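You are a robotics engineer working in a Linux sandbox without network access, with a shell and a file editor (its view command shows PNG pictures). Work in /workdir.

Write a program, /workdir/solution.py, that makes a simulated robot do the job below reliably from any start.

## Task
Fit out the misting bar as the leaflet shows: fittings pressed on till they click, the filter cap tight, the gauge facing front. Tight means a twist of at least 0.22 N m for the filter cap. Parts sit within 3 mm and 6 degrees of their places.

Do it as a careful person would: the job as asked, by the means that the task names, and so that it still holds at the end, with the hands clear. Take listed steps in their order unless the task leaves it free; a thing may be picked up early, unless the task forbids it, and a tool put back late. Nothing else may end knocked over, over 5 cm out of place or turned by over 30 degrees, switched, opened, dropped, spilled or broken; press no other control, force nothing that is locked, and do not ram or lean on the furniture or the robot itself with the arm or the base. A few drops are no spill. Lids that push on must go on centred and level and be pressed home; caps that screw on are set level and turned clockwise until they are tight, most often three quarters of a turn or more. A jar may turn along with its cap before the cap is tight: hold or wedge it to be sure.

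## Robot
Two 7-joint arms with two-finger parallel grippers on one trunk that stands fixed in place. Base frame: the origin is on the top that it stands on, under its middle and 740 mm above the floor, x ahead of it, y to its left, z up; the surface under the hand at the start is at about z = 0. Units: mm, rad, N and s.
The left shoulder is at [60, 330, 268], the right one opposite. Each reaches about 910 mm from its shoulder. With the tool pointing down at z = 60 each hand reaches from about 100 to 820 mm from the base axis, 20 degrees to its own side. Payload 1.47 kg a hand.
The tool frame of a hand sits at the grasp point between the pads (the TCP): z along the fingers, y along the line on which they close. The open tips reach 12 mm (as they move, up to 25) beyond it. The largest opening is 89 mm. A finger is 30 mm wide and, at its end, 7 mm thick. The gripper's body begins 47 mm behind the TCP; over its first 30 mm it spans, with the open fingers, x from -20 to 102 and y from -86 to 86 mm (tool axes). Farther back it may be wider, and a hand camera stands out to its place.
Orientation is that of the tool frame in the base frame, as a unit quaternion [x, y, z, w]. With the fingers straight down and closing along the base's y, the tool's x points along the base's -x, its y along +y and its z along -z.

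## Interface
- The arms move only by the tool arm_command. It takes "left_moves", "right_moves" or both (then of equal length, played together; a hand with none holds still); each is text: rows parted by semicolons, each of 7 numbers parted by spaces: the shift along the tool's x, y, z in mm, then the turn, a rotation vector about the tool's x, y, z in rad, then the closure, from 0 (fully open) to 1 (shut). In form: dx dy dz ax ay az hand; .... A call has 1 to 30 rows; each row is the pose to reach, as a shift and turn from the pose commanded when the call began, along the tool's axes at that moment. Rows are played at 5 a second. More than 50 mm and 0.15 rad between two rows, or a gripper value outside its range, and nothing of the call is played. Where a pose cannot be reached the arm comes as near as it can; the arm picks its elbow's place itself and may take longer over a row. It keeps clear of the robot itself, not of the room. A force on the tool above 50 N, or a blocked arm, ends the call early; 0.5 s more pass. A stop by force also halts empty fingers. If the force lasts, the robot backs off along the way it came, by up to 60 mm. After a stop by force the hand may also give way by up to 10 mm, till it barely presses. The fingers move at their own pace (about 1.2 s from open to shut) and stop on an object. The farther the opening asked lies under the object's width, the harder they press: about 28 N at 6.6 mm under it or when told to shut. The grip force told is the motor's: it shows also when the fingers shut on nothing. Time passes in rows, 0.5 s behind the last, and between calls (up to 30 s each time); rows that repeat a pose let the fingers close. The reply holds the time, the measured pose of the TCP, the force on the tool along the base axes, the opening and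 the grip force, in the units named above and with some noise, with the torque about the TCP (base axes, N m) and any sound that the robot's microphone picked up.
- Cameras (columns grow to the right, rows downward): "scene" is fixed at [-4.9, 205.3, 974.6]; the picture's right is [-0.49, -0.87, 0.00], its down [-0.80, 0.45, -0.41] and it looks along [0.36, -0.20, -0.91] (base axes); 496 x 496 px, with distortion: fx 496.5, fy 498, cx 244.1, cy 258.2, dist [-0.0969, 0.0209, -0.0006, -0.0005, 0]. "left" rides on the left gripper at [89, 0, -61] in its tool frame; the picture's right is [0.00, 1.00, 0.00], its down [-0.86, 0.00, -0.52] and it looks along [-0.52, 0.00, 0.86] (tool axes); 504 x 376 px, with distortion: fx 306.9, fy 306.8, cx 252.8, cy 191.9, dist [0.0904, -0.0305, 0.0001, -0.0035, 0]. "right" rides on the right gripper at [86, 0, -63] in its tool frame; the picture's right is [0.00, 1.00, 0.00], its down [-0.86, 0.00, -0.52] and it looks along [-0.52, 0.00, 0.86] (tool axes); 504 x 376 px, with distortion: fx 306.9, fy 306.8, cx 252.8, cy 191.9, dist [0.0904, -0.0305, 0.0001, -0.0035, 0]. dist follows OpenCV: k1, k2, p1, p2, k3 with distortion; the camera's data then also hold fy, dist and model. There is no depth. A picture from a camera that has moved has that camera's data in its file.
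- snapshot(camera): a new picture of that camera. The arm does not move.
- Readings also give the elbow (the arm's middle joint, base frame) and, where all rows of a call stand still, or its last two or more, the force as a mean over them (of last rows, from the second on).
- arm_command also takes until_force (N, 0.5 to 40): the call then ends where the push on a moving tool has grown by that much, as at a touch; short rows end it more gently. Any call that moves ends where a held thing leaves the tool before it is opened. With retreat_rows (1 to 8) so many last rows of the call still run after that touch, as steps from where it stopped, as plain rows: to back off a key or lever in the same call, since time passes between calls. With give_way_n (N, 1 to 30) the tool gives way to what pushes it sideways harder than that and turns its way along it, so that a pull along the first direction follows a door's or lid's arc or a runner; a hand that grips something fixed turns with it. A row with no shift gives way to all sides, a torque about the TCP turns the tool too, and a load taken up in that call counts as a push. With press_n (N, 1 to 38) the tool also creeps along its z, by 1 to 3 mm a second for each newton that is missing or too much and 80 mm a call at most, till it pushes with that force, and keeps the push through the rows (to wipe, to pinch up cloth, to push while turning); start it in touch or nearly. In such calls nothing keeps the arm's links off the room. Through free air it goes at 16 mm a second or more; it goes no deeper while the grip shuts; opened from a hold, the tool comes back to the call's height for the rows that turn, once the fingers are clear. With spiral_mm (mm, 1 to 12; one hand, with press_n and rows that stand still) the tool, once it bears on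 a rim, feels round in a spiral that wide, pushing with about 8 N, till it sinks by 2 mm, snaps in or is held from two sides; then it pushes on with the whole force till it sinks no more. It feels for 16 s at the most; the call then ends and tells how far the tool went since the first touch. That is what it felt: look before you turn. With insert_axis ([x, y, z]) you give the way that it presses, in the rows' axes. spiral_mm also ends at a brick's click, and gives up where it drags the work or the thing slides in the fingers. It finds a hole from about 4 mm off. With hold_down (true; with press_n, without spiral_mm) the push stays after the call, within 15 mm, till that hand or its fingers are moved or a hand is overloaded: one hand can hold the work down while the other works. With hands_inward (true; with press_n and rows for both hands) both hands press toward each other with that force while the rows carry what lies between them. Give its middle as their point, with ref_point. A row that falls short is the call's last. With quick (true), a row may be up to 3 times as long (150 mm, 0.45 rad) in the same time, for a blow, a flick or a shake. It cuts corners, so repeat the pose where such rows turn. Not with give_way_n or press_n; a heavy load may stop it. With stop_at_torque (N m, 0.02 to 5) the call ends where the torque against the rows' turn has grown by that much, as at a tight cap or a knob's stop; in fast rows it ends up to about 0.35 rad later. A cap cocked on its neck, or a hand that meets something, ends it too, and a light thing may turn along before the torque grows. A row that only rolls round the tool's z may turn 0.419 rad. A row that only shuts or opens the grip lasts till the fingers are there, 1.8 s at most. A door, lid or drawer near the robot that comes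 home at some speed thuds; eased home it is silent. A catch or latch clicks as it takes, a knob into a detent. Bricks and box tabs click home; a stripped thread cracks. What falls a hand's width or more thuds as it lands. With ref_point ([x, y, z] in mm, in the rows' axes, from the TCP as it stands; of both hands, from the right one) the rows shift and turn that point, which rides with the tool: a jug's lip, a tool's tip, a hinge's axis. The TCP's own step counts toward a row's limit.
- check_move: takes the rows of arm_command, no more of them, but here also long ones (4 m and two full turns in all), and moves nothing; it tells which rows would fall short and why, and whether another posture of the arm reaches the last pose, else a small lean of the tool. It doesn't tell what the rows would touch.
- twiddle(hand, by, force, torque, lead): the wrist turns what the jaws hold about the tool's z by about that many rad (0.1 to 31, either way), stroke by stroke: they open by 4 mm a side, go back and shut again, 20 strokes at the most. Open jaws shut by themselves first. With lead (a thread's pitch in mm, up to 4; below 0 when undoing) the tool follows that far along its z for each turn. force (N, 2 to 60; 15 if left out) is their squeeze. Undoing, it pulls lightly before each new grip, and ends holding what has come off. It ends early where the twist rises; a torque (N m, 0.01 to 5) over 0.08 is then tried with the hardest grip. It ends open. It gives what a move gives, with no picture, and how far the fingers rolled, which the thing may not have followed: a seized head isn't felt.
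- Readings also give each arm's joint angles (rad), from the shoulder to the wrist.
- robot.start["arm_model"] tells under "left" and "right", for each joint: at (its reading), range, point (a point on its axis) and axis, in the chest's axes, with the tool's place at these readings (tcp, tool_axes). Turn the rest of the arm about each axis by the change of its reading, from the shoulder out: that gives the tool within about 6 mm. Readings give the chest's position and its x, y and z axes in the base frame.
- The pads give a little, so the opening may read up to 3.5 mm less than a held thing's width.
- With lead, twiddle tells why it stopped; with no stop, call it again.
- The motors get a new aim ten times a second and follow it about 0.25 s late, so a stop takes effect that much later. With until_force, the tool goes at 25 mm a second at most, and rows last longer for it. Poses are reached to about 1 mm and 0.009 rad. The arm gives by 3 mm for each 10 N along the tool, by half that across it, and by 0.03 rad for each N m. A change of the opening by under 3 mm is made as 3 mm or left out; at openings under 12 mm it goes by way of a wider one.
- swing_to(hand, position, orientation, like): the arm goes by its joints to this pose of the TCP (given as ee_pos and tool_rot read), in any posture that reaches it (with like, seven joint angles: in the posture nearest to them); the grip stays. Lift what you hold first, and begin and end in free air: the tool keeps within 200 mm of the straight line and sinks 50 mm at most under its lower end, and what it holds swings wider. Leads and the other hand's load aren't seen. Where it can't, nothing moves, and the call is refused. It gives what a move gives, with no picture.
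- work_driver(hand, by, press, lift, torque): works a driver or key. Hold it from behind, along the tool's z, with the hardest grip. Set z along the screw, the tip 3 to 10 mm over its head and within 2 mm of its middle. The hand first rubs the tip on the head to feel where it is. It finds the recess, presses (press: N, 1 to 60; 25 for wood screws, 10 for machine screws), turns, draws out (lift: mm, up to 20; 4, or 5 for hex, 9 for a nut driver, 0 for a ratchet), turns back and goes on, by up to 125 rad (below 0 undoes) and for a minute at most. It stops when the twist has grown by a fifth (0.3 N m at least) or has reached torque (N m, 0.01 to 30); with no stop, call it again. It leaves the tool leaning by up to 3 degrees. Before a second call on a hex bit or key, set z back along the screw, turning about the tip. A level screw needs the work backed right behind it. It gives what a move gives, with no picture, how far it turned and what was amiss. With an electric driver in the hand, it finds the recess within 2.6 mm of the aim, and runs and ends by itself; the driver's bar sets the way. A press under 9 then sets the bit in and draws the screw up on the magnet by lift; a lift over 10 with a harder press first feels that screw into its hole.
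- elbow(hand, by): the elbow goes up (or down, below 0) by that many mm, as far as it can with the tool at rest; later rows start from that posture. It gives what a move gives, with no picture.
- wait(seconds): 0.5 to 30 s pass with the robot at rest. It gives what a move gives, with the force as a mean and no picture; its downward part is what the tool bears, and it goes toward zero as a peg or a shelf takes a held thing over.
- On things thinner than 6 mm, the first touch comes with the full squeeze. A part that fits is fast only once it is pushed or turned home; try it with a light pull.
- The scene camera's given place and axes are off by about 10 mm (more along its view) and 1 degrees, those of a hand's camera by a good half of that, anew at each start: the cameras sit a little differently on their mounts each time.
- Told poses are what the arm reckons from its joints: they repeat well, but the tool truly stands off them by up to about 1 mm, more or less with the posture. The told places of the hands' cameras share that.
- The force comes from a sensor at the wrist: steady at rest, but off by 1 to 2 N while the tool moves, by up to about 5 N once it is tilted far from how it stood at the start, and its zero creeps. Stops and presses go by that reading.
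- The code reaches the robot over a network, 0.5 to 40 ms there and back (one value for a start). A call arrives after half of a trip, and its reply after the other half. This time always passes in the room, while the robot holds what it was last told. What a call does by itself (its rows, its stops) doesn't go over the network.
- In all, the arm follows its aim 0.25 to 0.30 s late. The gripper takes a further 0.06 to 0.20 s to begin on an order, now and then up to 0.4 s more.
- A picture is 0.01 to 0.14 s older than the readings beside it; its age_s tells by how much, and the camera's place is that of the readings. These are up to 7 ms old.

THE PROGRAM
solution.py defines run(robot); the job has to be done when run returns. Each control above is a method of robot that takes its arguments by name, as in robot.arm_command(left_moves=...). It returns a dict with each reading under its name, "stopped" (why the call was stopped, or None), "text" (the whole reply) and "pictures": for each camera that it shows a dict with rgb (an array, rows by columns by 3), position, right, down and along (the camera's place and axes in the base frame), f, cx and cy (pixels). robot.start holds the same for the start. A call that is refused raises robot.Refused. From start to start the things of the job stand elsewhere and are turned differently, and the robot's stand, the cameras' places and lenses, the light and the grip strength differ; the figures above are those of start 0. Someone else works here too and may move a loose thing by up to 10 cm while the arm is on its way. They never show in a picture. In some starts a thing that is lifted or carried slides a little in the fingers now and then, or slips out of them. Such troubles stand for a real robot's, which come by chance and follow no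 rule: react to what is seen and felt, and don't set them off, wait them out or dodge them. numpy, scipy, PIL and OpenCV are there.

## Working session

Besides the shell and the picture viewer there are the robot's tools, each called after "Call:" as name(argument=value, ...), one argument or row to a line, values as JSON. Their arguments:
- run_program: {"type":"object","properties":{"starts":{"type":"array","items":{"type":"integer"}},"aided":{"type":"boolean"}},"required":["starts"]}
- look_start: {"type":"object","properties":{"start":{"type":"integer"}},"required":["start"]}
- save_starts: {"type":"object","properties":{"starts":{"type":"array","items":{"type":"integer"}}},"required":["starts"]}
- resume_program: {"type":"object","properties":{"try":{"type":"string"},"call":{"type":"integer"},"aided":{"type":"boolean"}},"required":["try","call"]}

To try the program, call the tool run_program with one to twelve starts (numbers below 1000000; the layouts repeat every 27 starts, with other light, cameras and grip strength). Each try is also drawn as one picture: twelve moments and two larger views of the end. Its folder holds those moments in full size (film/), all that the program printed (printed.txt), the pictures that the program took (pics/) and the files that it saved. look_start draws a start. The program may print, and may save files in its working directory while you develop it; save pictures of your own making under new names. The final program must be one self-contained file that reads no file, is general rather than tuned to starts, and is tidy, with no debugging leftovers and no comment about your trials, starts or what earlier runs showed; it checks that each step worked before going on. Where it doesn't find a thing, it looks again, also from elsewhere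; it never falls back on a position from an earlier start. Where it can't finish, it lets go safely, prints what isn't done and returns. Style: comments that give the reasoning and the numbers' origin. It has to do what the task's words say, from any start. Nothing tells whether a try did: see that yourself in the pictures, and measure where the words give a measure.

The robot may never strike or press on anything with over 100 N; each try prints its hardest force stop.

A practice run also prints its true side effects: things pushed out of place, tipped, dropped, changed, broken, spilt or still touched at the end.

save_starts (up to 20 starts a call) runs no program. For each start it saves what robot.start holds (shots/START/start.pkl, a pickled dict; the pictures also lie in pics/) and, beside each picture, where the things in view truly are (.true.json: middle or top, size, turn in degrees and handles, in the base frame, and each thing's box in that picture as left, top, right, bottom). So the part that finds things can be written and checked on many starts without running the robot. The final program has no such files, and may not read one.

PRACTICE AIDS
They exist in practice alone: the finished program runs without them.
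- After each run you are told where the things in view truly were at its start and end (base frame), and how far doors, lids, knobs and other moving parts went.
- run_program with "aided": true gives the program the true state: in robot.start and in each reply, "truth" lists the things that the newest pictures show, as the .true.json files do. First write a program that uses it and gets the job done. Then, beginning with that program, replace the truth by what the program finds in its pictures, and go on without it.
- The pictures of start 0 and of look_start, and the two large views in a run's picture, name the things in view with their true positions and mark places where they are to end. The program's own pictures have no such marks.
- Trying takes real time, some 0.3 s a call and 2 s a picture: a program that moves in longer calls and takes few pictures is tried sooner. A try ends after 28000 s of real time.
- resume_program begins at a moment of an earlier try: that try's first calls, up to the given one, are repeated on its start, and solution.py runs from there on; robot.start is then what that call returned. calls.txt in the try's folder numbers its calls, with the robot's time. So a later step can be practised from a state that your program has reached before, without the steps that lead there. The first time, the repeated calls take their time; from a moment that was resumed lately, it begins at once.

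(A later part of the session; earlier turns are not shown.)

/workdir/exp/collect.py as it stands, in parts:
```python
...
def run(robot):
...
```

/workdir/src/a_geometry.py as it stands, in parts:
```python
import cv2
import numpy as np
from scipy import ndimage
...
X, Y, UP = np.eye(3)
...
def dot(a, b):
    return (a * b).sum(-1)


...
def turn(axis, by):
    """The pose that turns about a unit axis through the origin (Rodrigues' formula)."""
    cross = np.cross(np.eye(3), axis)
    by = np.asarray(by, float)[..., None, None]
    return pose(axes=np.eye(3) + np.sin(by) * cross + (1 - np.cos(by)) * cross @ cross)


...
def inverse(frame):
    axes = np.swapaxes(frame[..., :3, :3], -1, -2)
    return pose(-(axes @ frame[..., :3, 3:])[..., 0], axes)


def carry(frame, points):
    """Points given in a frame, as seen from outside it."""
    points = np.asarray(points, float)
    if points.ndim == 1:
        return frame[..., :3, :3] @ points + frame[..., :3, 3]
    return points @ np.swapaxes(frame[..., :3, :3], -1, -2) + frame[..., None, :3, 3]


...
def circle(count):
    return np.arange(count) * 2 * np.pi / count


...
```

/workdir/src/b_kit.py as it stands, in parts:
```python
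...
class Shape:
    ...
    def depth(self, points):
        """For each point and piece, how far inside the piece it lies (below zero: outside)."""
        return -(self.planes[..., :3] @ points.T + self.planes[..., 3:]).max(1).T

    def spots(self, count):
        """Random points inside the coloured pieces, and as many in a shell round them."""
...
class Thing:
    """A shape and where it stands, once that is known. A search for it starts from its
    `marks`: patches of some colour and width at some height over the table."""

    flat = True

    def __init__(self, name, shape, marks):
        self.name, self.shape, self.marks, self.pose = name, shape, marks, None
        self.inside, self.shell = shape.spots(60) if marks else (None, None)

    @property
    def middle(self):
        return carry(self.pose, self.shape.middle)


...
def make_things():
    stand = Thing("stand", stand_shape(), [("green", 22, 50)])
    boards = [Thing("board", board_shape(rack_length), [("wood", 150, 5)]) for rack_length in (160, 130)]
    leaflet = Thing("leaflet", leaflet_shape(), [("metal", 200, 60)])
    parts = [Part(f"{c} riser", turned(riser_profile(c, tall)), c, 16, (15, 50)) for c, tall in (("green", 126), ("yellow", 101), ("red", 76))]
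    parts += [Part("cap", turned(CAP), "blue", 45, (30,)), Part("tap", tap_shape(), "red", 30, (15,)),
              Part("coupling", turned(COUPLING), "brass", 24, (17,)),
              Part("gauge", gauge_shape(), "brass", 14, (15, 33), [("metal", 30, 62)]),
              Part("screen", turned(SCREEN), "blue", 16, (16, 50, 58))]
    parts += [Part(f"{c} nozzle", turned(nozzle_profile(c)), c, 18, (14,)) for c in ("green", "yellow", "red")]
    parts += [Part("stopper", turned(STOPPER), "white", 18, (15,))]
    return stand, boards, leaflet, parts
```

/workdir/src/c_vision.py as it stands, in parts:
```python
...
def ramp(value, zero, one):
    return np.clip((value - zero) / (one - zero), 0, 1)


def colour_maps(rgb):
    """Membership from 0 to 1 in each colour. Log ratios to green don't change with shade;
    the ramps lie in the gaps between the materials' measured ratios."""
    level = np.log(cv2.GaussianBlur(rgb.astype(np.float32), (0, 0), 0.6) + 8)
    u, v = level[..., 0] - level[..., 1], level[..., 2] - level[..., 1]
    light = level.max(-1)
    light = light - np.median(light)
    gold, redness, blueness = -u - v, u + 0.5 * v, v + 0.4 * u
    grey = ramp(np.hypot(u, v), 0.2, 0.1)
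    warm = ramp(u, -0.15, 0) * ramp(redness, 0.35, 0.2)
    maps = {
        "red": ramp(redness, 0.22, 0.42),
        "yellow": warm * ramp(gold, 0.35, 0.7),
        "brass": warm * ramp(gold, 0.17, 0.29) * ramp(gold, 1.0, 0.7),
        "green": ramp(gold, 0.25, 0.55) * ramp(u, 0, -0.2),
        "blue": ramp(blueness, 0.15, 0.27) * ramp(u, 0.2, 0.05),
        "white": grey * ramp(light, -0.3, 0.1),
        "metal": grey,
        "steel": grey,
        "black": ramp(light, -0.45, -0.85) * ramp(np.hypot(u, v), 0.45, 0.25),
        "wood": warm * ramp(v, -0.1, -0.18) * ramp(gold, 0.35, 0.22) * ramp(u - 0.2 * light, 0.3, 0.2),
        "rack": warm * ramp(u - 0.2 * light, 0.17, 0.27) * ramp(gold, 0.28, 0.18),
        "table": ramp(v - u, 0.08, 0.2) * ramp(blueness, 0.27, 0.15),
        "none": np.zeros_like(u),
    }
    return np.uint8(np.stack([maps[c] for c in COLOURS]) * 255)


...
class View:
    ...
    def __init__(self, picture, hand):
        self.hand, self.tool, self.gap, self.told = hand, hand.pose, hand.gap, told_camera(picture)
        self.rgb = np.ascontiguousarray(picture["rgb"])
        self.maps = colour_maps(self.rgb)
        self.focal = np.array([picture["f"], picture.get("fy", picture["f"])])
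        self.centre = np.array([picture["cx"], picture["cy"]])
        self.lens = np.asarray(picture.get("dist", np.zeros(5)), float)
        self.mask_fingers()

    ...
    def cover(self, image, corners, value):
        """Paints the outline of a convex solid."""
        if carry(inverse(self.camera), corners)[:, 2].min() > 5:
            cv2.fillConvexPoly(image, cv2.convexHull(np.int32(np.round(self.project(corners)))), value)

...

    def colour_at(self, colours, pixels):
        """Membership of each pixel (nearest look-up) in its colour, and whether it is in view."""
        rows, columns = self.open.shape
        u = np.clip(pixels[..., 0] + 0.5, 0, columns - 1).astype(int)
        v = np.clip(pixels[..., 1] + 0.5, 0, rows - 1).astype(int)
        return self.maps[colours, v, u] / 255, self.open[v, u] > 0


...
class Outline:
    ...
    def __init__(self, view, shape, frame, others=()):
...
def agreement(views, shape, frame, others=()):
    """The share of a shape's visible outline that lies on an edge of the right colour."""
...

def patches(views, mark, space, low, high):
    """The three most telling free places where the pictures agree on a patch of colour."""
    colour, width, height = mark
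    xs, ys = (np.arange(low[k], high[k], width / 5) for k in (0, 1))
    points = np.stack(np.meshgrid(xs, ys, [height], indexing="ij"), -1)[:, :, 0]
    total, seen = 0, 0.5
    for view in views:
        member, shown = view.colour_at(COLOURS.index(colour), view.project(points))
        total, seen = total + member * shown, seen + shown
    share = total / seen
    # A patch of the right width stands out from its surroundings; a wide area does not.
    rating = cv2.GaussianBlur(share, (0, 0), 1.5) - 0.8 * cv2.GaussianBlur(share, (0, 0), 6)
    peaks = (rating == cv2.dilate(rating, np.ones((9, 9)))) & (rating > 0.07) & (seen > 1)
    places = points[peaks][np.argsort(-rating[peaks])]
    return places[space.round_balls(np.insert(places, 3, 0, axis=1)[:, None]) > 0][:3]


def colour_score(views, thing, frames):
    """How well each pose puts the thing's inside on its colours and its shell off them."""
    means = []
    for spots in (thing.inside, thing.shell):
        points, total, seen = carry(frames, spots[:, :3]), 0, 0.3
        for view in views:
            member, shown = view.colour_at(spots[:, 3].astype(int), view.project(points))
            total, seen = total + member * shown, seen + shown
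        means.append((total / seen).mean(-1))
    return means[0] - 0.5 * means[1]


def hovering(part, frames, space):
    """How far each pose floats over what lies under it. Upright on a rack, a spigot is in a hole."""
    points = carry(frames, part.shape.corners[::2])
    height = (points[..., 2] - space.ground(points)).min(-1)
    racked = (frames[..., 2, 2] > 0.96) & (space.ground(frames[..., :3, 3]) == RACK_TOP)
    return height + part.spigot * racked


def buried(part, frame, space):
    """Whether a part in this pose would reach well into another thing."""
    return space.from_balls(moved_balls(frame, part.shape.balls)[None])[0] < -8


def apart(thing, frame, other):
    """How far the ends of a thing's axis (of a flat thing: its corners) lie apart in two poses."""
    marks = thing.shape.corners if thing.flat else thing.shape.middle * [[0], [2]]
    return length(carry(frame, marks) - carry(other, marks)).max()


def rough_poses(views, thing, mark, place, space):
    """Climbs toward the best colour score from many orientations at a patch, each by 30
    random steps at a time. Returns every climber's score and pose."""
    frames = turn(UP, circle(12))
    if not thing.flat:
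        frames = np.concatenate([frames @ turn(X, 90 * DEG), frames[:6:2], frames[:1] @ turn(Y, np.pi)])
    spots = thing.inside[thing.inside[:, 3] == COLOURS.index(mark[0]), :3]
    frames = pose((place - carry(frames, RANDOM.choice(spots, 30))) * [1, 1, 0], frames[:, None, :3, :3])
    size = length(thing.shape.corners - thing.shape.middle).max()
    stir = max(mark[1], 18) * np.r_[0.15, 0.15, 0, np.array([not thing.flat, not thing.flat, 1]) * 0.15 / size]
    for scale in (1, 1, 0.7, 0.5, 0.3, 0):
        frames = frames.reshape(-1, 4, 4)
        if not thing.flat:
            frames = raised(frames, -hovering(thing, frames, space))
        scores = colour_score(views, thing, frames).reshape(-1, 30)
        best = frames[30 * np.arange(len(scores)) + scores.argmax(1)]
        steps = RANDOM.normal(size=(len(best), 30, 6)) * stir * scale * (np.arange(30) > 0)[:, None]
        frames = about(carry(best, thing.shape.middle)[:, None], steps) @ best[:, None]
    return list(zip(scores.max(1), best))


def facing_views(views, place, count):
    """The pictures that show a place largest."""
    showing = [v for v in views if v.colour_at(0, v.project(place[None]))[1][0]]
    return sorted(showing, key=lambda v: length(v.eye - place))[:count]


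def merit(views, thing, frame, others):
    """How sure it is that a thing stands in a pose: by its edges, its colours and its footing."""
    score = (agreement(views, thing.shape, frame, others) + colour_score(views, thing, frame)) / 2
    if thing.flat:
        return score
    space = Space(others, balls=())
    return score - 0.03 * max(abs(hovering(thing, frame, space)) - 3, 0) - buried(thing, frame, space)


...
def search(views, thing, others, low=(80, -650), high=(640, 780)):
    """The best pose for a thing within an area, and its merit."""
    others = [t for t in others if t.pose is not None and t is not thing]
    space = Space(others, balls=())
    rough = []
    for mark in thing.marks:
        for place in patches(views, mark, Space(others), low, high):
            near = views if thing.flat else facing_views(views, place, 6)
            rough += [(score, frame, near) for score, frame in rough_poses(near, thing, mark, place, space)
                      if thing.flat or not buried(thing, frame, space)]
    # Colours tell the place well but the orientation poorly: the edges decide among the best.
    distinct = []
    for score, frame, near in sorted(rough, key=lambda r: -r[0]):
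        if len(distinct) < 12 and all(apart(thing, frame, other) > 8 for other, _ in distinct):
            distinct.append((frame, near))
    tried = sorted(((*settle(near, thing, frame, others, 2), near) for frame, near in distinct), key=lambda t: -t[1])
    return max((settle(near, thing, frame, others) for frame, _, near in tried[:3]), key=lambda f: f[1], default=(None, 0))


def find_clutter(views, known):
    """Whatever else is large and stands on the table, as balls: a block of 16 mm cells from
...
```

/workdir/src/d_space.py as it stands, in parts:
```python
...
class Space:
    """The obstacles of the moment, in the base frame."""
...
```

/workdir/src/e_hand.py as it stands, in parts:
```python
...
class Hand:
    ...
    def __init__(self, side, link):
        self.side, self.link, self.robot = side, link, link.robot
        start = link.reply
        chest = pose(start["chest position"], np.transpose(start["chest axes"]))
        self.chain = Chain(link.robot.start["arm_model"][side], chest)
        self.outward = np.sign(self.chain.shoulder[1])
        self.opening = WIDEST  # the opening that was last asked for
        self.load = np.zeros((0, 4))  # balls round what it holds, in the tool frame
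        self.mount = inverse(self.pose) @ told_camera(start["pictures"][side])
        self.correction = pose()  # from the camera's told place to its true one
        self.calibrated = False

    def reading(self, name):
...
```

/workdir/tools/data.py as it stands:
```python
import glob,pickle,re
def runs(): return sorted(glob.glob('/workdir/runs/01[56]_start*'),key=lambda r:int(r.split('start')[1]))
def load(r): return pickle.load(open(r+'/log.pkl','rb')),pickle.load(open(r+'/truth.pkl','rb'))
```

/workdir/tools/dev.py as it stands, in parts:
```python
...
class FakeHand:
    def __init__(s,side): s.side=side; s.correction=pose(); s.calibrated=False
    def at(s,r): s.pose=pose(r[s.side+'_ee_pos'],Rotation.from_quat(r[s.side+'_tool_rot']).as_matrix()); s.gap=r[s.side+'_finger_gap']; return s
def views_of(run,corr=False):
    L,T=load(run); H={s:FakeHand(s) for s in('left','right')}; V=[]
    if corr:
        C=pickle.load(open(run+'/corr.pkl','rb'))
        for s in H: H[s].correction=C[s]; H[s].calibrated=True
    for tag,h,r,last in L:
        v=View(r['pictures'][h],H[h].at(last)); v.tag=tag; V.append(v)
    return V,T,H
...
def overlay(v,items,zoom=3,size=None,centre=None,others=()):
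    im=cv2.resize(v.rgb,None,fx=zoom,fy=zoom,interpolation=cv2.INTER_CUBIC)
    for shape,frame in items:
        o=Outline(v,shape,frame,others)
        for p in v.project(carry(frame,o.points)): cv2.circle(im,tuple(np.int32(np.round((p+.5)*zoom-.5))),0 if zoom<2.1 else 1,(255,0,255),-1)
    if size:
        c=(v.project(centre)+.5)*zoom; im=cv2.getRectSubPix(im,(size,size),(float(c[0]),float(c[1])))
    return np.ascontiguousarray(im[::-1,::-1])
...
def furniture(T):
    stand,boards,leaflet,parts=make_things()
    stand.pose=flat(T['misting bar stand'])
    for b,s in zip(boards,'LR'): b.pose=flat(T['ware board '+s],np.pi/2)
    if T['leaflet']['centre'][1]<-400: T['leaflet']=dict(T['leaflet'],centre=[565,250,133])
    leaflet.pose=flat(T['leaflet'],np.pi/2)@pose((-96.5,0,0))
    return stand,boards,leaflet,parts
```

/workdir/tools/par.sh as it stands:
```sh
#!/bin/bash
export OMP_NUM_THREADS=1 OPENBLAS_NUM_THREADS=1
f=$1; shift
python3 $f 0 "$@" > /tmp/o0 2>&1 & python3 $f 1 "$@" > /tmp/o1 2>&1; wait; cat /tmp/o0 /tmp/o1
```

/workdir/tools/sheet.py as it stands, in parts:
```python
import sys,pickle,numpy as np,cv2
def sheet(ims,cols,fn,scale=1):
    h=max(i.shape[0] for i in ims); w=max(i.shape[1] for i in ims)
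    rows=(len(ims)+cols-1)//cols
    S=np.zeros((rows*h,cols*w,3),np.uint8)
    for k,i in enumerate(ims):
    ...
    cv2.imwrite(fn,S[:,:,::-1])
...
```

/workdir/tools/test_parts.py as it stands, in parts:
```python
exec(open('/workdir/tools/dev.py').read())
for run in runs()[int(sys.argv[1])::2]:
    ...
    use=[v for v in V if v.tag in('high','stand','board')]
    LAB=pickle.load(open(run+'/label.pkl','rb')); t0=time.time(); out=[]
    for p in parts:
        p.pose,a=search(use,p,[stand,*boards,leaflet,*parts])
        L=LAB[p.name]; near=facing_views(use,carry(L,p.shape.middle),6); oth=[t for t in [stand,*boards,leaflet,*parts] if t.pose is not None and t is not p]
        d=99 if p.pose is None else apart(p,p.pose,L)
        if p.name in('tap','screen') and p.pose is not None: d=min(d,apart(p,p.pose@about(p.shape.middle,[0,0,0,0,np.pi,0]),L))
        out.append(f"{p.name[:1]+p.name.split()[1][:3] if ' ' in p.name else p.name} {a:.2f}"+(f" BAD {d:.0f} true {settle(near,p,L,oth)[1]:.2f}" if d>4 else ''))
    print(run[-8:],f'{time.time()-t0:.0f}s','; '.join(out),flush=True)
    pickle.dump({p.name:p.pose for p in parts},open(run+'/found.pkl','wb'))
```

View /workdir/view/a.png

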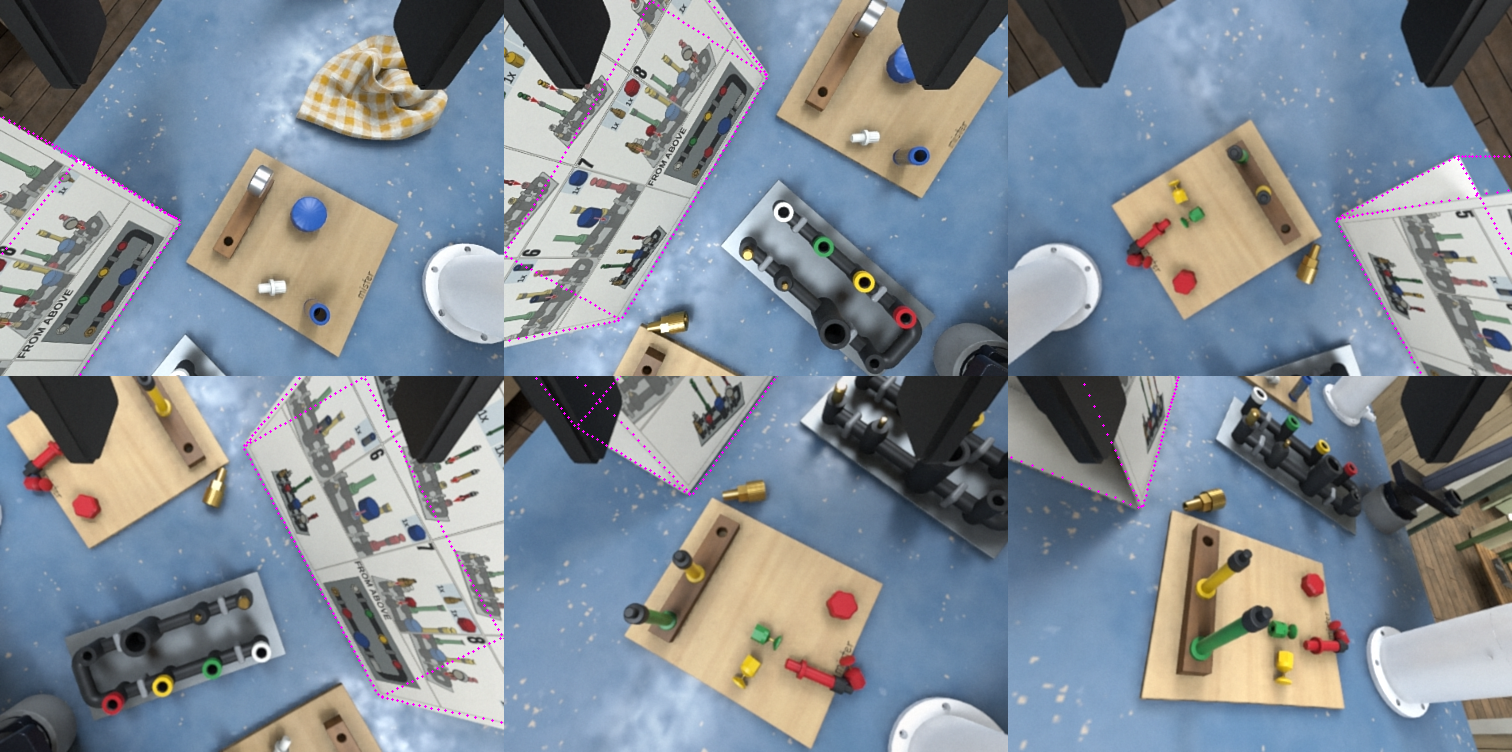

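```bash
cd /workdir; python3 - <<'E'
s=open('src/b_kit.py').read()
s=s.replace('''    def __init__(self, name, shape, marks):
        self.name, self.shape, self.marks, self.pose = name, shape, marks, None''','''    def __init__(self, name, shape, marks, yaws=circle(12)):
        self.name, self.shape, self.marks, self.yaws, self.pose = name, shape, marks, yaws, None''')
s=s.replace('[("metal", 200, 60)])','[("metal", 200, 60)], np.linspace(-0.5, 0.5, 7))  # it faces its reader')
open('src/b_kit.py','w').write(s)
s=open('src/c_vision.py').read()
s=s.replace("frames = turn(UP, circle(12))\n    if not thing.flat","frames = turn(UP, thing.yaws)\n    if not thing.flat")
open('src/c_vision.py','w').write(s)
s=open('tools/test_parts.py').read()
s=s.replace("t0=time.time()","clut=find_clutter(use,[stand,*boards,leaflet]); t0=time.time()",1).replace("leaflet,*parts]","leaflet,clut,*parts]").replace("in('tap','screen')","in('tap','screen','cap')")
open('tools/test_parts.py','w').write(s)
s=open('tools/dev.py').read()
s=s.replace("centre=[565,250,133]","centre=[565,214,133],yaw=-88")
open('tools/dev.py','w').write(s)
E
tools/par.sh tools/label.py; tools/par.sh tools/test_parts.py
```

```text
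5_start1 19s gris 0.65; yris 0.59; rris 0.68; cap 0.85; tap 0.77; coupling 0.63; gauge 0.54; screen 0.52; gnoz 0.77; ynoz 0.71; rnoz 0.81; stopper 0.75
6_start6 20s gris 0.66; yris 0.62; rris 0.71; cap 0.83; tap 0.85; coupling 0.72; gauge 0.35 BAD 228 true 0.32; screen 0.46 BAD 256 true 0.39; gnoz 0.76; ynoz 0.73; rnoz 0.79; stopper 0.75
6_start8 20s gris 0.60; yris 0.61; rris 0.71; cap 0.82; tap 0.84; coupling 0.63; gauge 0.38; screen 0.49; gnoz 0.73; ynoz 0.71; rnoz 0.73; stopper 0.70
_start10 20s gris 0.54; yris 0.57; rris 0.64; cap 0.85; tap 0.84; coupling 0.69; gauge 0.61; screen 0.48; gnoz 0.69; ynoz 0.70; rnoz 0.71; stopper 0.66
_start13 20s gris 0.62; yris 0.52; rris 0.66; cap 0.81; tap 0.80; coupling 0.62; gauge 0.52; screen 0.55; gnoz 0.76; ynoz 0.74; rnoz 0.75; stopper 0.65
_start19 20s gris 0.66; yris 0.55; rris 0.65; cap 0.81; tap 0.75; coupling 0.75; gauge 0.45; screen 0.44 BAD 10 true 0.44; gnoz 0.76; ynoz 0.70; rnoz 0.79; stopper 0.61
_start22 21s gris 0.63; yris 0.57; rris 0.67; cap 0.82; tap 0.86; coupling 0.82; gauge 0.38; screen 0.48; gnoz 0.75; ynoz 0.70; rnoz 0.73; stopper 0.70
6_start3 19s gris 0.59; yris 0.58; rris 0.73; cap 0.85; tap 0.80; coupling 0.63; gauge 0.44; screen 0.46; gnoz 0.75; ynoz 0.75; rnoz 0.78; stopper 0.73
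6_start7 20s gris 0.63; yris 0.56; rris 0.65; cap 0.84; tap 0.75 BAD 7 true 0.56; coupling 0.70; gauge 0.57; screen 0.50 BAD 5 true 0.49; gnoz 0.75; ynoz 0.71; rnoz 0.70; stopper 0.67
6_start9 20s gris 0.68; yris 0.63; rris 0.69; cap 0.83; tap 0.87; coupling 0.69; gauge 0.48; screen 0.52; gnoz 0.77; ynoz 0.75; rnoz 0.82; stopper 0.76
_start12 19s gris 0.66; yris 0.63; rris 0.71; cap 0.86; tap 0.85; coupling 0.67; gauge 0.50; screen 0.58; gnoz 0.77; ynoz 0.64; rnoz 0.78; stopper 0.72
_start16 21s gris 0.64; yris 0.59; rris 0.70; cap 0.80; tap 0.86; coupling 0.71; gauge 0.58; screen 0.54; gnoz 0.75; ynoz 0.71; rnoz 0.75; stopper 0.71
_start20 20s gris 0.65; yris 0.66; rris 0.68; cap 0.85; tap 0.84; coupling 0.72; gauge 0.32 BAD 203 true 0.29; screen 0.43 BAD 5 true 0.43; gnoz 0.74; ynoz 0.71; rnoz 0.81; stopper 0.74
_start24 20s gris 0.63; yris 0.58; rris 0.71; cap 0.81; tap 0.85; coupling 0.75; gauge 0.27; screen 0.53; gnoz 0.74; ynoz 0.68; rnoz 0.71; stopper 0.70
```

```bash
cd /workdir; python3 - <<'E'
s=open('src/c_vision.py').read()
s=s.replace('''def colour_maps(rgb):
    """Membership from 0 to 1 in each colour. Log ratios to green don't change with shade;
    the ramps lie in the gaps between the materials' measured ratios."""''','''TABLE_TINT = np.array([-0.18, 0.16])  # the table's log ratios of red and blue to green, in white light


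def colour_maps(rgb, casts):
    """Membership from 0 to 1 in each colour. Log ratios to green don't change with shade;
    the ramps lie in the gaps between the materials' measured ratios. `casts` gathers the
    camera's colour cast, picture by picture, as read from the table."""''')
s=s.replace('''    light = level.max(-1)
''','''    bluish = (v - u > 0.22) & (v - u < 0.55)
    if bluish.mean() > 0.15:
        casts.append([np.median(u[bluish]), np.median(v[bluish])] - TABLE_TINT)
    cast = np.float32(np.median(casts, 0) if casts else (0, 0))
    u, v, light = u - cast[0], v - cast[1], level.max(-1)
''')
s=s.replace("colour_maps(self.rgb)","colour_maps(self.rgb, hand.casts)")
s=s.replace("grey = ramp(np.hypot(u, v), 0.2, 0.1)","grey = ramp(np.hypot(u - 0.035, v + 0.055), 0.19, 0.12)  # warmed by light from the boards")
s=s.replace('''        means.append((total / seen).mean(-1))''','''        counted = (frames[..., 2:3, 2] < 0.96) | (spots[:, 2] > thing.spigot - 1)  # an upright spigot is hidden
        means.append(dot(total / seen, counted) / counted.sum(-1))''')
open('src/c_vision.py','w').write(s)
s=open('src/b_kit.py').read()
s=s.replace("    flat = True\n","    flat, spigot = True, 0.0\n")
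open('src/b_kit.py','w').write(s)
s=open('src/e_hand.py').read()
s=s.replace("        self.calibrated = False\n","        self.calibrated, self.casts = False, []\n")
open('src/e_hand.py','w').write(s)
s=open('tools/dev.py').read()
s=s.replace("s.calibrated=False","s.calibrated=False; s.casts=[]")
open('tools/dev.py','w').write(s)
s=open('tools/test_parts.py').read()
s=s.replace("    print(run[-8:],","""    if len(sys.argv)>2:
        out.append('\\n      FALSE')
        for p in parts:
            twin=Thing('twin',p.shape,[]); twin.pose=LAB[p.name]
            out.append(f"{search(use,p,[stand,*boards,leaflet,clut,twin,*parts])[1]:.2f}")
    print(run[-8:],""")
open('tools/test_parts.py','w').write(s)
E
tools/par.sh tools/test_parts.py false
```

```text
5_start1 37s gris 0.64; yris 0.60; rris 0.68; cap 0.86; tap 0.77; coupling 0.67; gauge 0.54; screen 0.50; gnoz 0.75; ynoz 0.73; rnoz 0.80; stopper 0.75; 
      FALSE; 0.22; 0.07; 0.21; 0.32; 0.00; 0.30; 0.30; 0.44; 0.25; 0.19; 0.00; 0.46
6_start6 39s gris 0.64; yris 0.61; rris 0.70; cap 0.86; tap 0.85; coupling 0.70; gauge 0.40; screen 0.45 BAD 255 true 0.44; gnoz 0.75; ynoz 0.73; rnoz 0.79; stopper 0.76; 
      FALSE; 0.14; 0.10; 0.06; -0.02; 0.00; 0.14; 0.26; 0.46; 0.15; 0.17; 0.08; 0.53
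6_start8 40s gris 0.58; yris 0.59; rris 0.69; cap 0.85; tap 0.85; coupling 0.59; gauge 0.42; screen 0.48; gnoz 0.73; ynoz 0.70; rnoz 0.73; stopper 0.68; 
      FALSE; 0.18; 0.09; 0.07; 0.29; 0.05; 0.23; 0.30; 0.38; 0.34; 0.24; 0.07; 0.41
_start10 41s gris 0.54; yris 0.58; rris 0.67; cap 0.87; tap 0.86; coupling 0.69; gauge 0.61; screen 0.48; gnoz 0.69; ynoz 0.72; rnoz 0.73; stopper 0.70; 
      FALSE; 0.16; 0.03; 0.06; 0.26; 0.03; 0.21; 0.35; 0.30; 0.24; 0.16; 0.05; 0.48
_start13 36s gris 0.60; yris 0.55; rris 0.66; cap 0.83; tap 0.83; coupling 0.63; gauge 0.55; screen 0.55; gnoz 0.76; ynoz 0.73; rnoz 0.75; stopper 0.68; 
      FALSE; 0.10; -0.10; 0.06; 0.37; 0.00; 0.17; 0.26; 0.49; 0.24; 0.09; 0.05; 0.49
_start19 38s gris 0.65; yris 0.54; rris 0.66; cap 0.81; tap 0.75; coupling 0.77; gauge 0.51; screen 0.45; gnoz 0.77; ynoz 0.68; rnoz 0.79; stopper 0.61; 
      FALSE; 0.30; 0.11; 0.24; 0.29; 0.26; 0.22; 0.33; 0.45; 0.24; 0.28; 0.22; 0.49
_start22 39s gris 0.61; yris 0.56; rris 0.67; cap 0.86; tap 0.86; coupling 0.80; gauge 0.45; screen 0.50; gnoz 0.75; ynoz 0.67; rnoz 0.78; stopper 0.71; 
      FALSE; 0.14; 0.10; 0.19; 0.32; 0.28; 0.27; 0.30; 0.46; 0.16; 0.22; 0.24; 0.36
6_start3 37s gris 0.57; yris 0.58; rris 0.74; cap 0.86; tap 0.80; coupling 0.63; gauge 0.47; screen 0.49; gnoz 0.75; ynoz 0.75; rnoz 0.77; stopper 0.75; 
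      FALSE; 0.29; 0.08; 0.18; 0.29; 0.03; 0.28; 0.27; 0.33; 0.43; 0.21; 0.07; 0.53
6_start7 38s gris 0.60; yris 0.55; rris 0.65; cap 0.86; tap 0.79 BAD 6 true 0.59; coupling 0.71; gauge 0.47 BAD 8 true 0.51; screen 0.49; gnoz 0.74; ynoz 0.68; rnoz 0.71; stopper 0.67; 
      FALSE; -0.20; 0.12; 0.08; 0.28; 0.00; 0.26; 0.19; 0.46; 0.12; 0.18; 0.06; 0.47
6_start9 39s gris 0.67; yris 0.63; rris 0.67; cap 0.80; tap 0.87; coupling 0.72; gauge 0.54; screen 0.50; gnoz 0.79; ynoz 0.76; rnoz 0.80; stopper 0.74; 
      FALSE; 0.19; 0.07; 0.23; 0.31; 0.04; -0.04; 0.29; 0.43; 0.32; -0.08; 0.07; 0.42
_start12 37s gris 0.65; yris 0.59; rris 0.72; cap 0.88; tap 0.84; coupling 0.69; gauge 0.57; screen 0.55; gnoz 0.80; ynoz 0.64; rnoz 0.77; stopper 0.71; 
      FALSE; 0.19; 0.08; 0.16; 0.35; 0.00; 0.31; 0.35; 0.47; 0.34; 0.23; 0.05; 0.53
_start16 38s gris 0.64; yris 0.59; rris 0.69; cap 0.84; tap 0.86; coupling 0.69; gauge 0.58; screen 0.52; gnoz 0.77; ynoz 0.73; rnoz 0.73; stopper 0.73; 
      FALSE; 0.15; 0.03; -0.02; 0.36; 0.00; 0.19; 0.24; 0.46; 0.29; -0.00; 0.00; 0.56
_start20 38s gris 0.66; yris 0.63; rris 0.69; cap 0.86; tap 0.84; coupling 0.71; gauge 0.39; screen 0.45; gnoz 0.71; ynoz 0.71; rnoz 0.81; stopper 0.78; 
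      FALSE; 0.17; 0.11; 0.24; 0.39; 0.00; 0.27; 0.23; 0.41; 0.25; 0.26; 0.08; 0.51
_start24 38s gris 0.62; yris 0.60; rris 0.71; cap 0.83; tap 0.85; coupling 0.77; gauge 0.44; screen 0.50; gnoz 0.72; ynoz 0.70; rnoz 0.71; stopper 0.74; 
      FALSE; 0.14; 0.01; 0.10; 0.29; 0.05; 0.06; 0.28; 0.33; 0.42; 0.21; 0.10; 0.53
```

```bash
cd /workdir; python3 - <<'E'
s=open('src/c_vision.py').read()
s=s.replace('''    def colour_at(self''','''    def without(self, others, colours):
        """This view, less the pixels in which other things show one of the colours."""
        view = copy.copy(self)
        view.open = self.open.copy()
        for other in others:
            for piece in other.shape.pieces:
                if piece.colour in colours:
                    self.cover(view.open, carry(other.pose, piece.corners), 0)
        return view

    def colour_at(self''')
s=s.replace('''    space = Space(others, balls=())
    rough = []''','''    views = [view.without(others, {mark[0] for mark in thing.marks}) for view in views]
    space = Space(others, balls=())
    rough = []''')
open('src/c_vision.py','w').write(s)
s=open('src/a_geometry.py').read()
s=s.replace("import cv2\n","import copy\n\nimport cv2\n")
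open('src/a_geometry.py','w').write(s)
E
cat > /tmp/t7.py <<'E'
exec(open('/workdir/tools/dev.py').read())
ims=[]
for run in runs()[:4]:
    V,T,H=views_of(run,True); stand,boards,leaflet,parts=furniture(T); LAB=pickle.load(open(run+'/label.pkl','rb'))
    for b,P in zip(boards,LAB['boards']): b.pose=P
    use=[v for v in V if v.tag in('high','stand','board')]; clut=find_clutter(use,[stand,*boards,leaflet])
    for p in parts: p.pose=LAB[p.name]
    for p in parts:
        if p.name not in('screen','stopper'): continue
        twin=Thing('twin',p.shape,[]); twin.pose=LAB[p.name]; oth=[stand,*boards,leaflet,clut,twin,*parts]
        f,m=search(use,p,oth); c=carry(f,p.shape.middle); near=facing_views(use,c,6)
        print(run[-7:],p.name,m,c,f[:3,2],colour_score(near,p,f),agreement(near,p.shape,f))
        ims+=[overlay(v,[(p.shape,f)],2.2,180,c) for v in (near*6)[:6]]
sheet(ims,6,'/workdir/view/a.png')
E
python3 /tmp/t7.py
```

```text
_start1 screen 0.45807391841106704 [489.51 -93.29  19.76] [ 0.94 -0.05 -0.35] 0.3394196961938897 0.3901132569584299
_start1 stopper 0.48972102864686795 [ 413.68 -335.39   27.84] [ 0.46 -0.49 -0.74] 0.6166910938311891 0.3312808804024434
_start3 screen 0.4601406659836168 [ 499.93 -116.67   20.64] [-0.92  0.1   0.38] 0.3479510676252648 0.3611171975458732
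_start3 stopper 0.5135175413029468 [490.46 116.21  10.25] [-0.02 -1.    0.07] 0.6374628975144531 0.35024678137373294
_start6 screen 0.456587764541623 [ 505.32 -120.68   18.75] [ 0.92  0.03 -0.39] 0.32003955704145454 0.36835638312915675
_start6 stopper 0.5490541726119593 [ 483.65 -200.01    7.74] [-0.06  1.    0.06] 0.6403722779434353 0.3342244888527894
_start7 screen 0.4640067858541409 [ 502.64 -134.08   20.85] [-0.92 -0.07  0.39] 0.3362814373061053 0.3505805656057237
_start7 stopper 0.4925543444023155 [464.21 100.72  13.6 ] [-0.08  0.88  0.48] 0.611635362199252 0.35147824258108745
```

View /workdir/view/a.png

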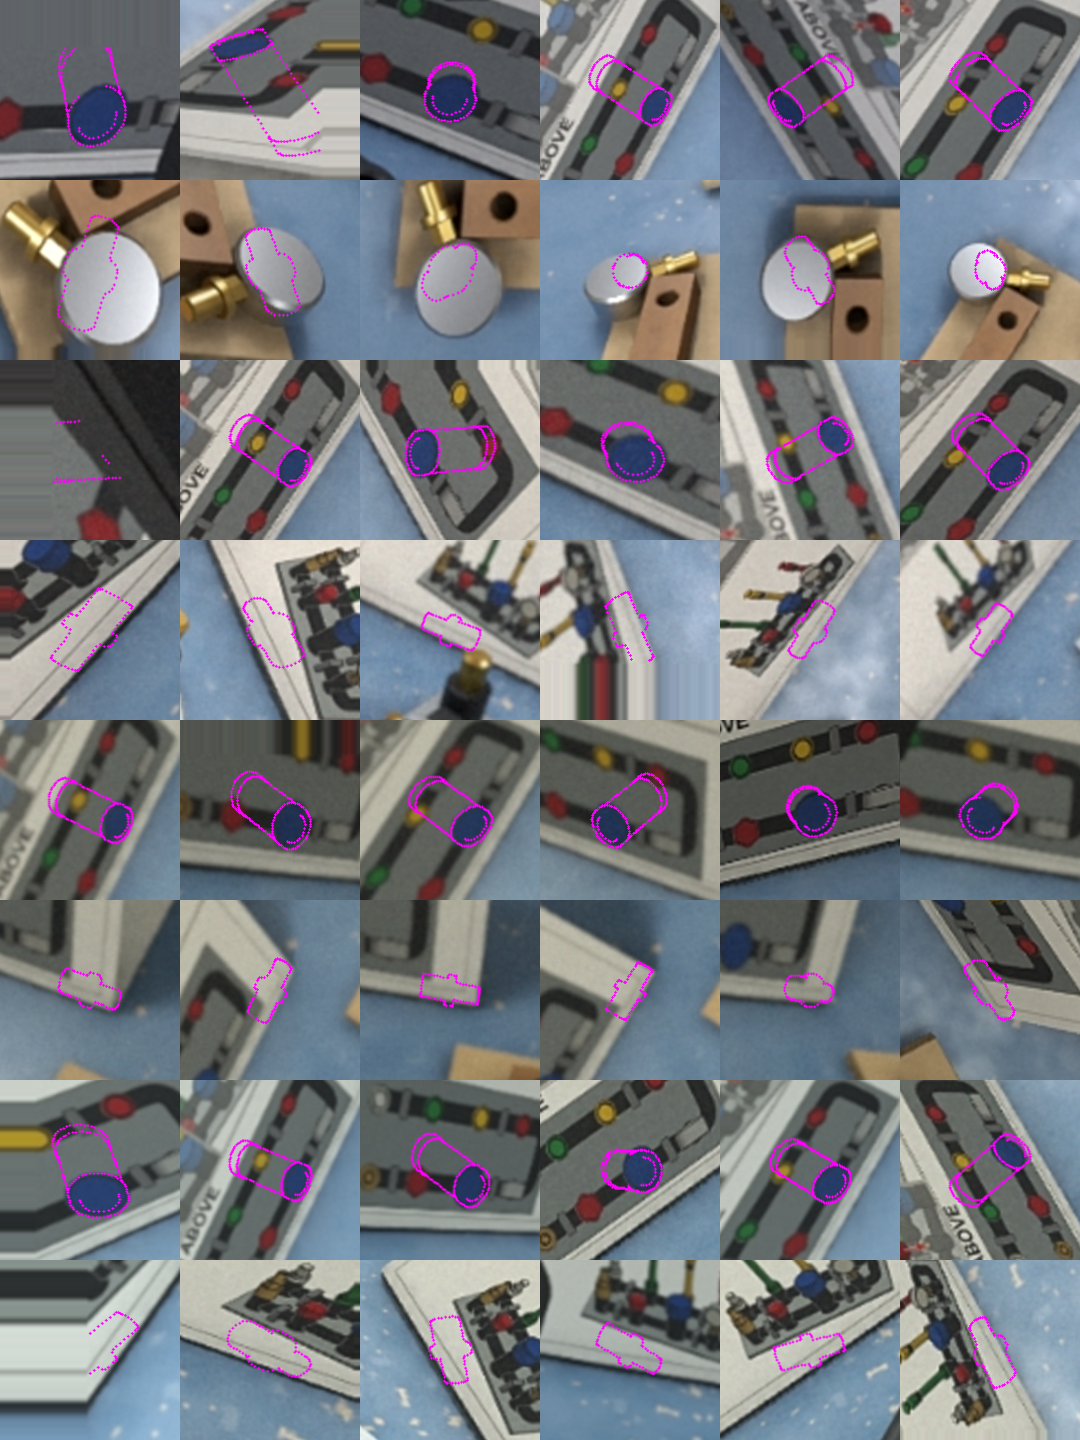

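```bash
cd /workdir; python3 - <<'E'
s=open('src/c_vision.py').read()
a=s.index('def buried'); b=s.index('def apart')
s=s[:a]+'''def buried(thing, frame, others):
    """Whether a thing in this pose would reach well into another, as the leaflet's drawings would."""
    points = carry(frame, thing.shape.corners[::3] * 0.8 + thing.shape.middle * 0.2)
    return any(np.mean(o.shape.depth(carry(inverse(o.pose), points)).max(1) > 0.5) > 0.15
               for o in others if thing.flat or o.name != "board")


'''+s[b:]
s=s.replace('''    if thing.flat:
        return score
    space = Space(others, balls=())
    return score - 0.03 * max(abs(hovering(thing, frame, space)) - 3, 0) - buried(thing, frame, space)''','''    if not thing.flat:
        score -= 0.03 * max(abs(hovering(thing, frame, Space(others))) - 3, 0)
    return score - buried(thing, frame, others)''')
s=s.replace("if thing.flat or not buried(thing, frame, space)]","if not buried(thing, frame, others)]")
s=s.replace("    space = Space(others, balls=())\n    rough = []","    space = Space(others)\n    rough = []").replace("patches(views, mark, Space(others), low, high)","patches(views, mark, space, low, high)")
open('src/c_vision.py','w').write(s)
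E
tools/par.sh tools/test_parts.py false
```

```text
5_start1 28s gris 0.64; yris 0.60; rris 0.68; cap 0.86; tap 0.77; coupling 0.67; gauge 0.54; screen 0.50; gnoz 0.75; ynoz 0.73; rnoz 0.80; stopper 0.75; 
      FALSE; 0.27; 0.16; -0.15; 0.00; 0.00; 0.31; 0.39; 0.22; 0.28; 0.20; 0.00; 0.27
6_start6 30s gris 0.66; yris 0.61; rris 0.71; cap 0.86; tap 0.83; coupling 0.69; gauge 0.43; screen 0.45; gnoz 0.76; ynoz 0.72; rnoz 0.78; stopper 0.76; 
      FALSE; 0.20; 0.13; 0.17; 0.00; 0.00; 0.14; 0.36; 0.21; 0.16; 0.16; 0.05; 0.51
6_start8 33s gris 0.59; yris 0.57; rris 0.68; cap 0.85; tap 0.84; coupling 0.60; gauge 0.31 BAD 190 true 0.40; screen 0.47; gnoz 0.76; ynoz 0.72; rnoz 0.74; stopper 0.69; 
      FALSE; 0.18; 0.18; 0.08; 0.13; 0.05; 0.24; 0.34; -0.12; 0.15; 0.21; 0.20; 0.41
_start10 34s gris 0.55; yris 0.59; rris 0.65; cap 0.84; tap 0.84; coupling 0.67; gauge 0.63; screen 0.47; gnoz 0.69; ynoz 0.72; rnoz 0.73; stopper 0.71; 
      FALSE; 0.18; 0.15; 0.06; 0.10; 0.03; 0.28; 0.27; 0.22; 0.26; 0.22; 0.05; 0.55
_start13 32s gris 0.61; yris 0.56; rris 0.68; cap 0.83; tap 0.82; coupling 0.67; gauge 0.54; screen 0.54; gnoz 0.77; ynoz 0.75; rnoz 0.75; stopper 0.69; 
      FALSE; 0.18; 0.16; 0.08; -0.83; 0.25; 0.19; 0.32; 0.17; 0.25; 0.18; 0.11; 0.45
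_start19 33s gris 0.65; yris 0.53; rris 0.67; cap 0.82; tap 0.75; coupling 0.76; gauge 0.48; screen 0.44; gnoz 0.76; ynoz 0.69; rnoz 0.79; stopper 0.60; 
      FALSE; 0.13; 0.16; 0.25; -0.86; 0.23; 0.23; 0.35; 0.21; 0.00; 0.26; 0.22; 0.46
_start22 35s gris 0.61; yris 0.59; rris 0.70; cap 0.85; tap 0.88; coupling 0.79; gauge 0.41; screen 0.48; gnoz 0.77; ynoz 0.65; rnoz 0.76; stopper 0.72; 
      FALSE; 0.25; 0.15; 0.19; 0.16; 0.28; 0.28; 0.35; 0.06; 0.15; 0.24; 0.24; 0.36
6_start3 30s gris 0.57; yris 0.58; rris 0.74; cap 0.86; tap 0.80; coupling 0.63; gauge 0.47; screen 0.49; gnoz 0.75; ynoz 0.75; rnoz 0.77; stopper 0.74; 
      FALSE; 0.27; 0.16; 0.11; -0.83; 0.03; 0.29; 0.39; 0.04; 0.45; 0.22; 0.06; 0.35
6_start7 30s gris 0.60; yris 0.55; rris 0.65; cap 0.86; tap 0.79 BAD 6 true 0.59; coupling 0.71; gauge 0.47 BAD 8 true 0.51; screen 0.49; gnoz 0.74; ynoz 0.68; rnoz 0.71; stopper 0.67; 
      FALSE; 0.21; 0.15; 0.20; 0.00; 0.05; 0.25; 0.38; -0.25; 0.19; 0.23; 0.06; 0.36
6_start9 31s gris 0.67; yris 0.63; rris 0.67; cap 0.80; tap 0.87; coupling 0.72; gauge 0.54; screen 0.50; gnoz 0.79; ynoz 0.76; rnoz 0.80; stopper 0.74; 
      FALSE; 0.19; 0.11; 0.22; 0.20; 0.04; 0.19; 0.33; 0.23; 0.32; 0.16; 0.24; 0.36
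_start12 30s gris 0.67; yris 0.60; rris 0.72; cap 0.86; tap 0.84; coupling 0.68; gauge 0.58; screen 0.55; gnoz 0.79; ynoz 0.64; rnoz 0.77; stopper 0.73; 
      FALSE; 0.27; 0.17; 0.08; 0.00; 0.00; 0.31; 0.31; 0.08; 0.30; 0.22; 0.06; 0.36
_start16 31s gris 0.63; yris 0.59; rris 0.70; cap 0.84; tap 0.87; coupling 0.70; gauge 0.56; screen 0.54; gnoz 0.76; ynoz 0.73; rnoz 0.73; stopper 0.73; 
      FALSE; 0.17; 0.13; 0.09; 0.19; 0.00; 0.30; 0.31; 0.14; 0.29; 0.16; 0.16; 0.34
_start20 33s gris 0.64; yris 0.62; rris 0.66; cap 0.86; tap 0.84; coupling 0.70; gauge 0.38 BAD 263 true 0.39; screen 0.47; gnoz 0.72; ynoz 0.72; rnoz 0.80; stopper 0.79; 
      FALSE; 0.16; 0.13; 0.13; 0.22; 0.00; 0.22; 0.36; 0.16; 0.00; 0.27; 0.08; 0.40
_start24 34s gris 0.63; yris 0.60; rris 0.70; cap 0.83; tap 0.86; coupling 0.77; gauge 0.48; screen 0.53; gnoz 0.74; ynoz 0.68; rnoz 0.72; stopper 0.73; 
      FALSE; 0.26; 0.13; 0.15; 0.21; 0.05; 0.27; 0.32; -0.91; 0.40; 0.24; 0.10; 0.49
```

```bash
cd /workdir; python3 - <<'E'
s=open('src/c_vision.py').read()
a=s.index('    def without'); b=s.index('    def colour_at')
s=s[:a]+'''    def without(self, others):
        """This view, less the pixels that things other than the boards account for."""
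        view = copy.copy(self)
        view.open = self.open.copy()
        for other in others:
            for piece in other.shape.pieces if other.name != "board" else ():
                self.cover(view.open, carry(other.pose, piece.corners), 0)
        return view

'''+s[b:]
s=s.replace("view.without(others, {mark[0] for mark in thing.marks})","view.without(others)")
open('src/c_vision.py','w').write(s)
E
sed -i "s/if p.name not in('screen','stopper')/if p.name not in('gauge','stopper')/; s/runs()\[:4\]/[runs()[i] for i in (1,2,6,11)]/" /tmp/t7.py; python3 /tmp/t7.py
```

```text
_start3 gauge 0.3568363811946838 [ 343.01 -511.97   16.46] [ 0.74 -0.63 -0.23] 0.359744931564357 0.3539278308250106
_start3 stopper 0.4773609364593774 [ 325.22 -456.14   17.44] [0.06 0.31 0.95] 0.5693912379315695 0.38533063498718517
_start6 gauge 0.3666632223951405 [ 316.79 -484.32   14.88] [-0.37  0.93  0.03] 0.386668247545932 0.34665819724434904
_start6 stopper 0.47854362976444287 [ 382.68 -466.89    9.77] [-0.13  0.86  0.5 ] 0.5519361866610442 0.4879179565221014
start10 gauge 0.33743801250026373 [ 350.48 -518.72   14.71] [ 0.1  -0.98 -0.14] 0.33687027538820125 0.32808955602052536
start10 stopper 0.5386044339444019 [ 243.2  -486.28   21.24] [0.36 0.31 0.88] 0.6008281178164103 0.4462538224975398
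start20 gauge 0.3044255953115327 [ 313.6  -603.56   13.71] [ 0.31 -0.94 -0.17] 0.2917835373673119 0.3170676532557534
start20 stopper 0.5293751540817195 [ 353.16 -464.69   11.84] [-0.17  0.92  0.36] 0.5533324230058625 0.5054178851575767
```

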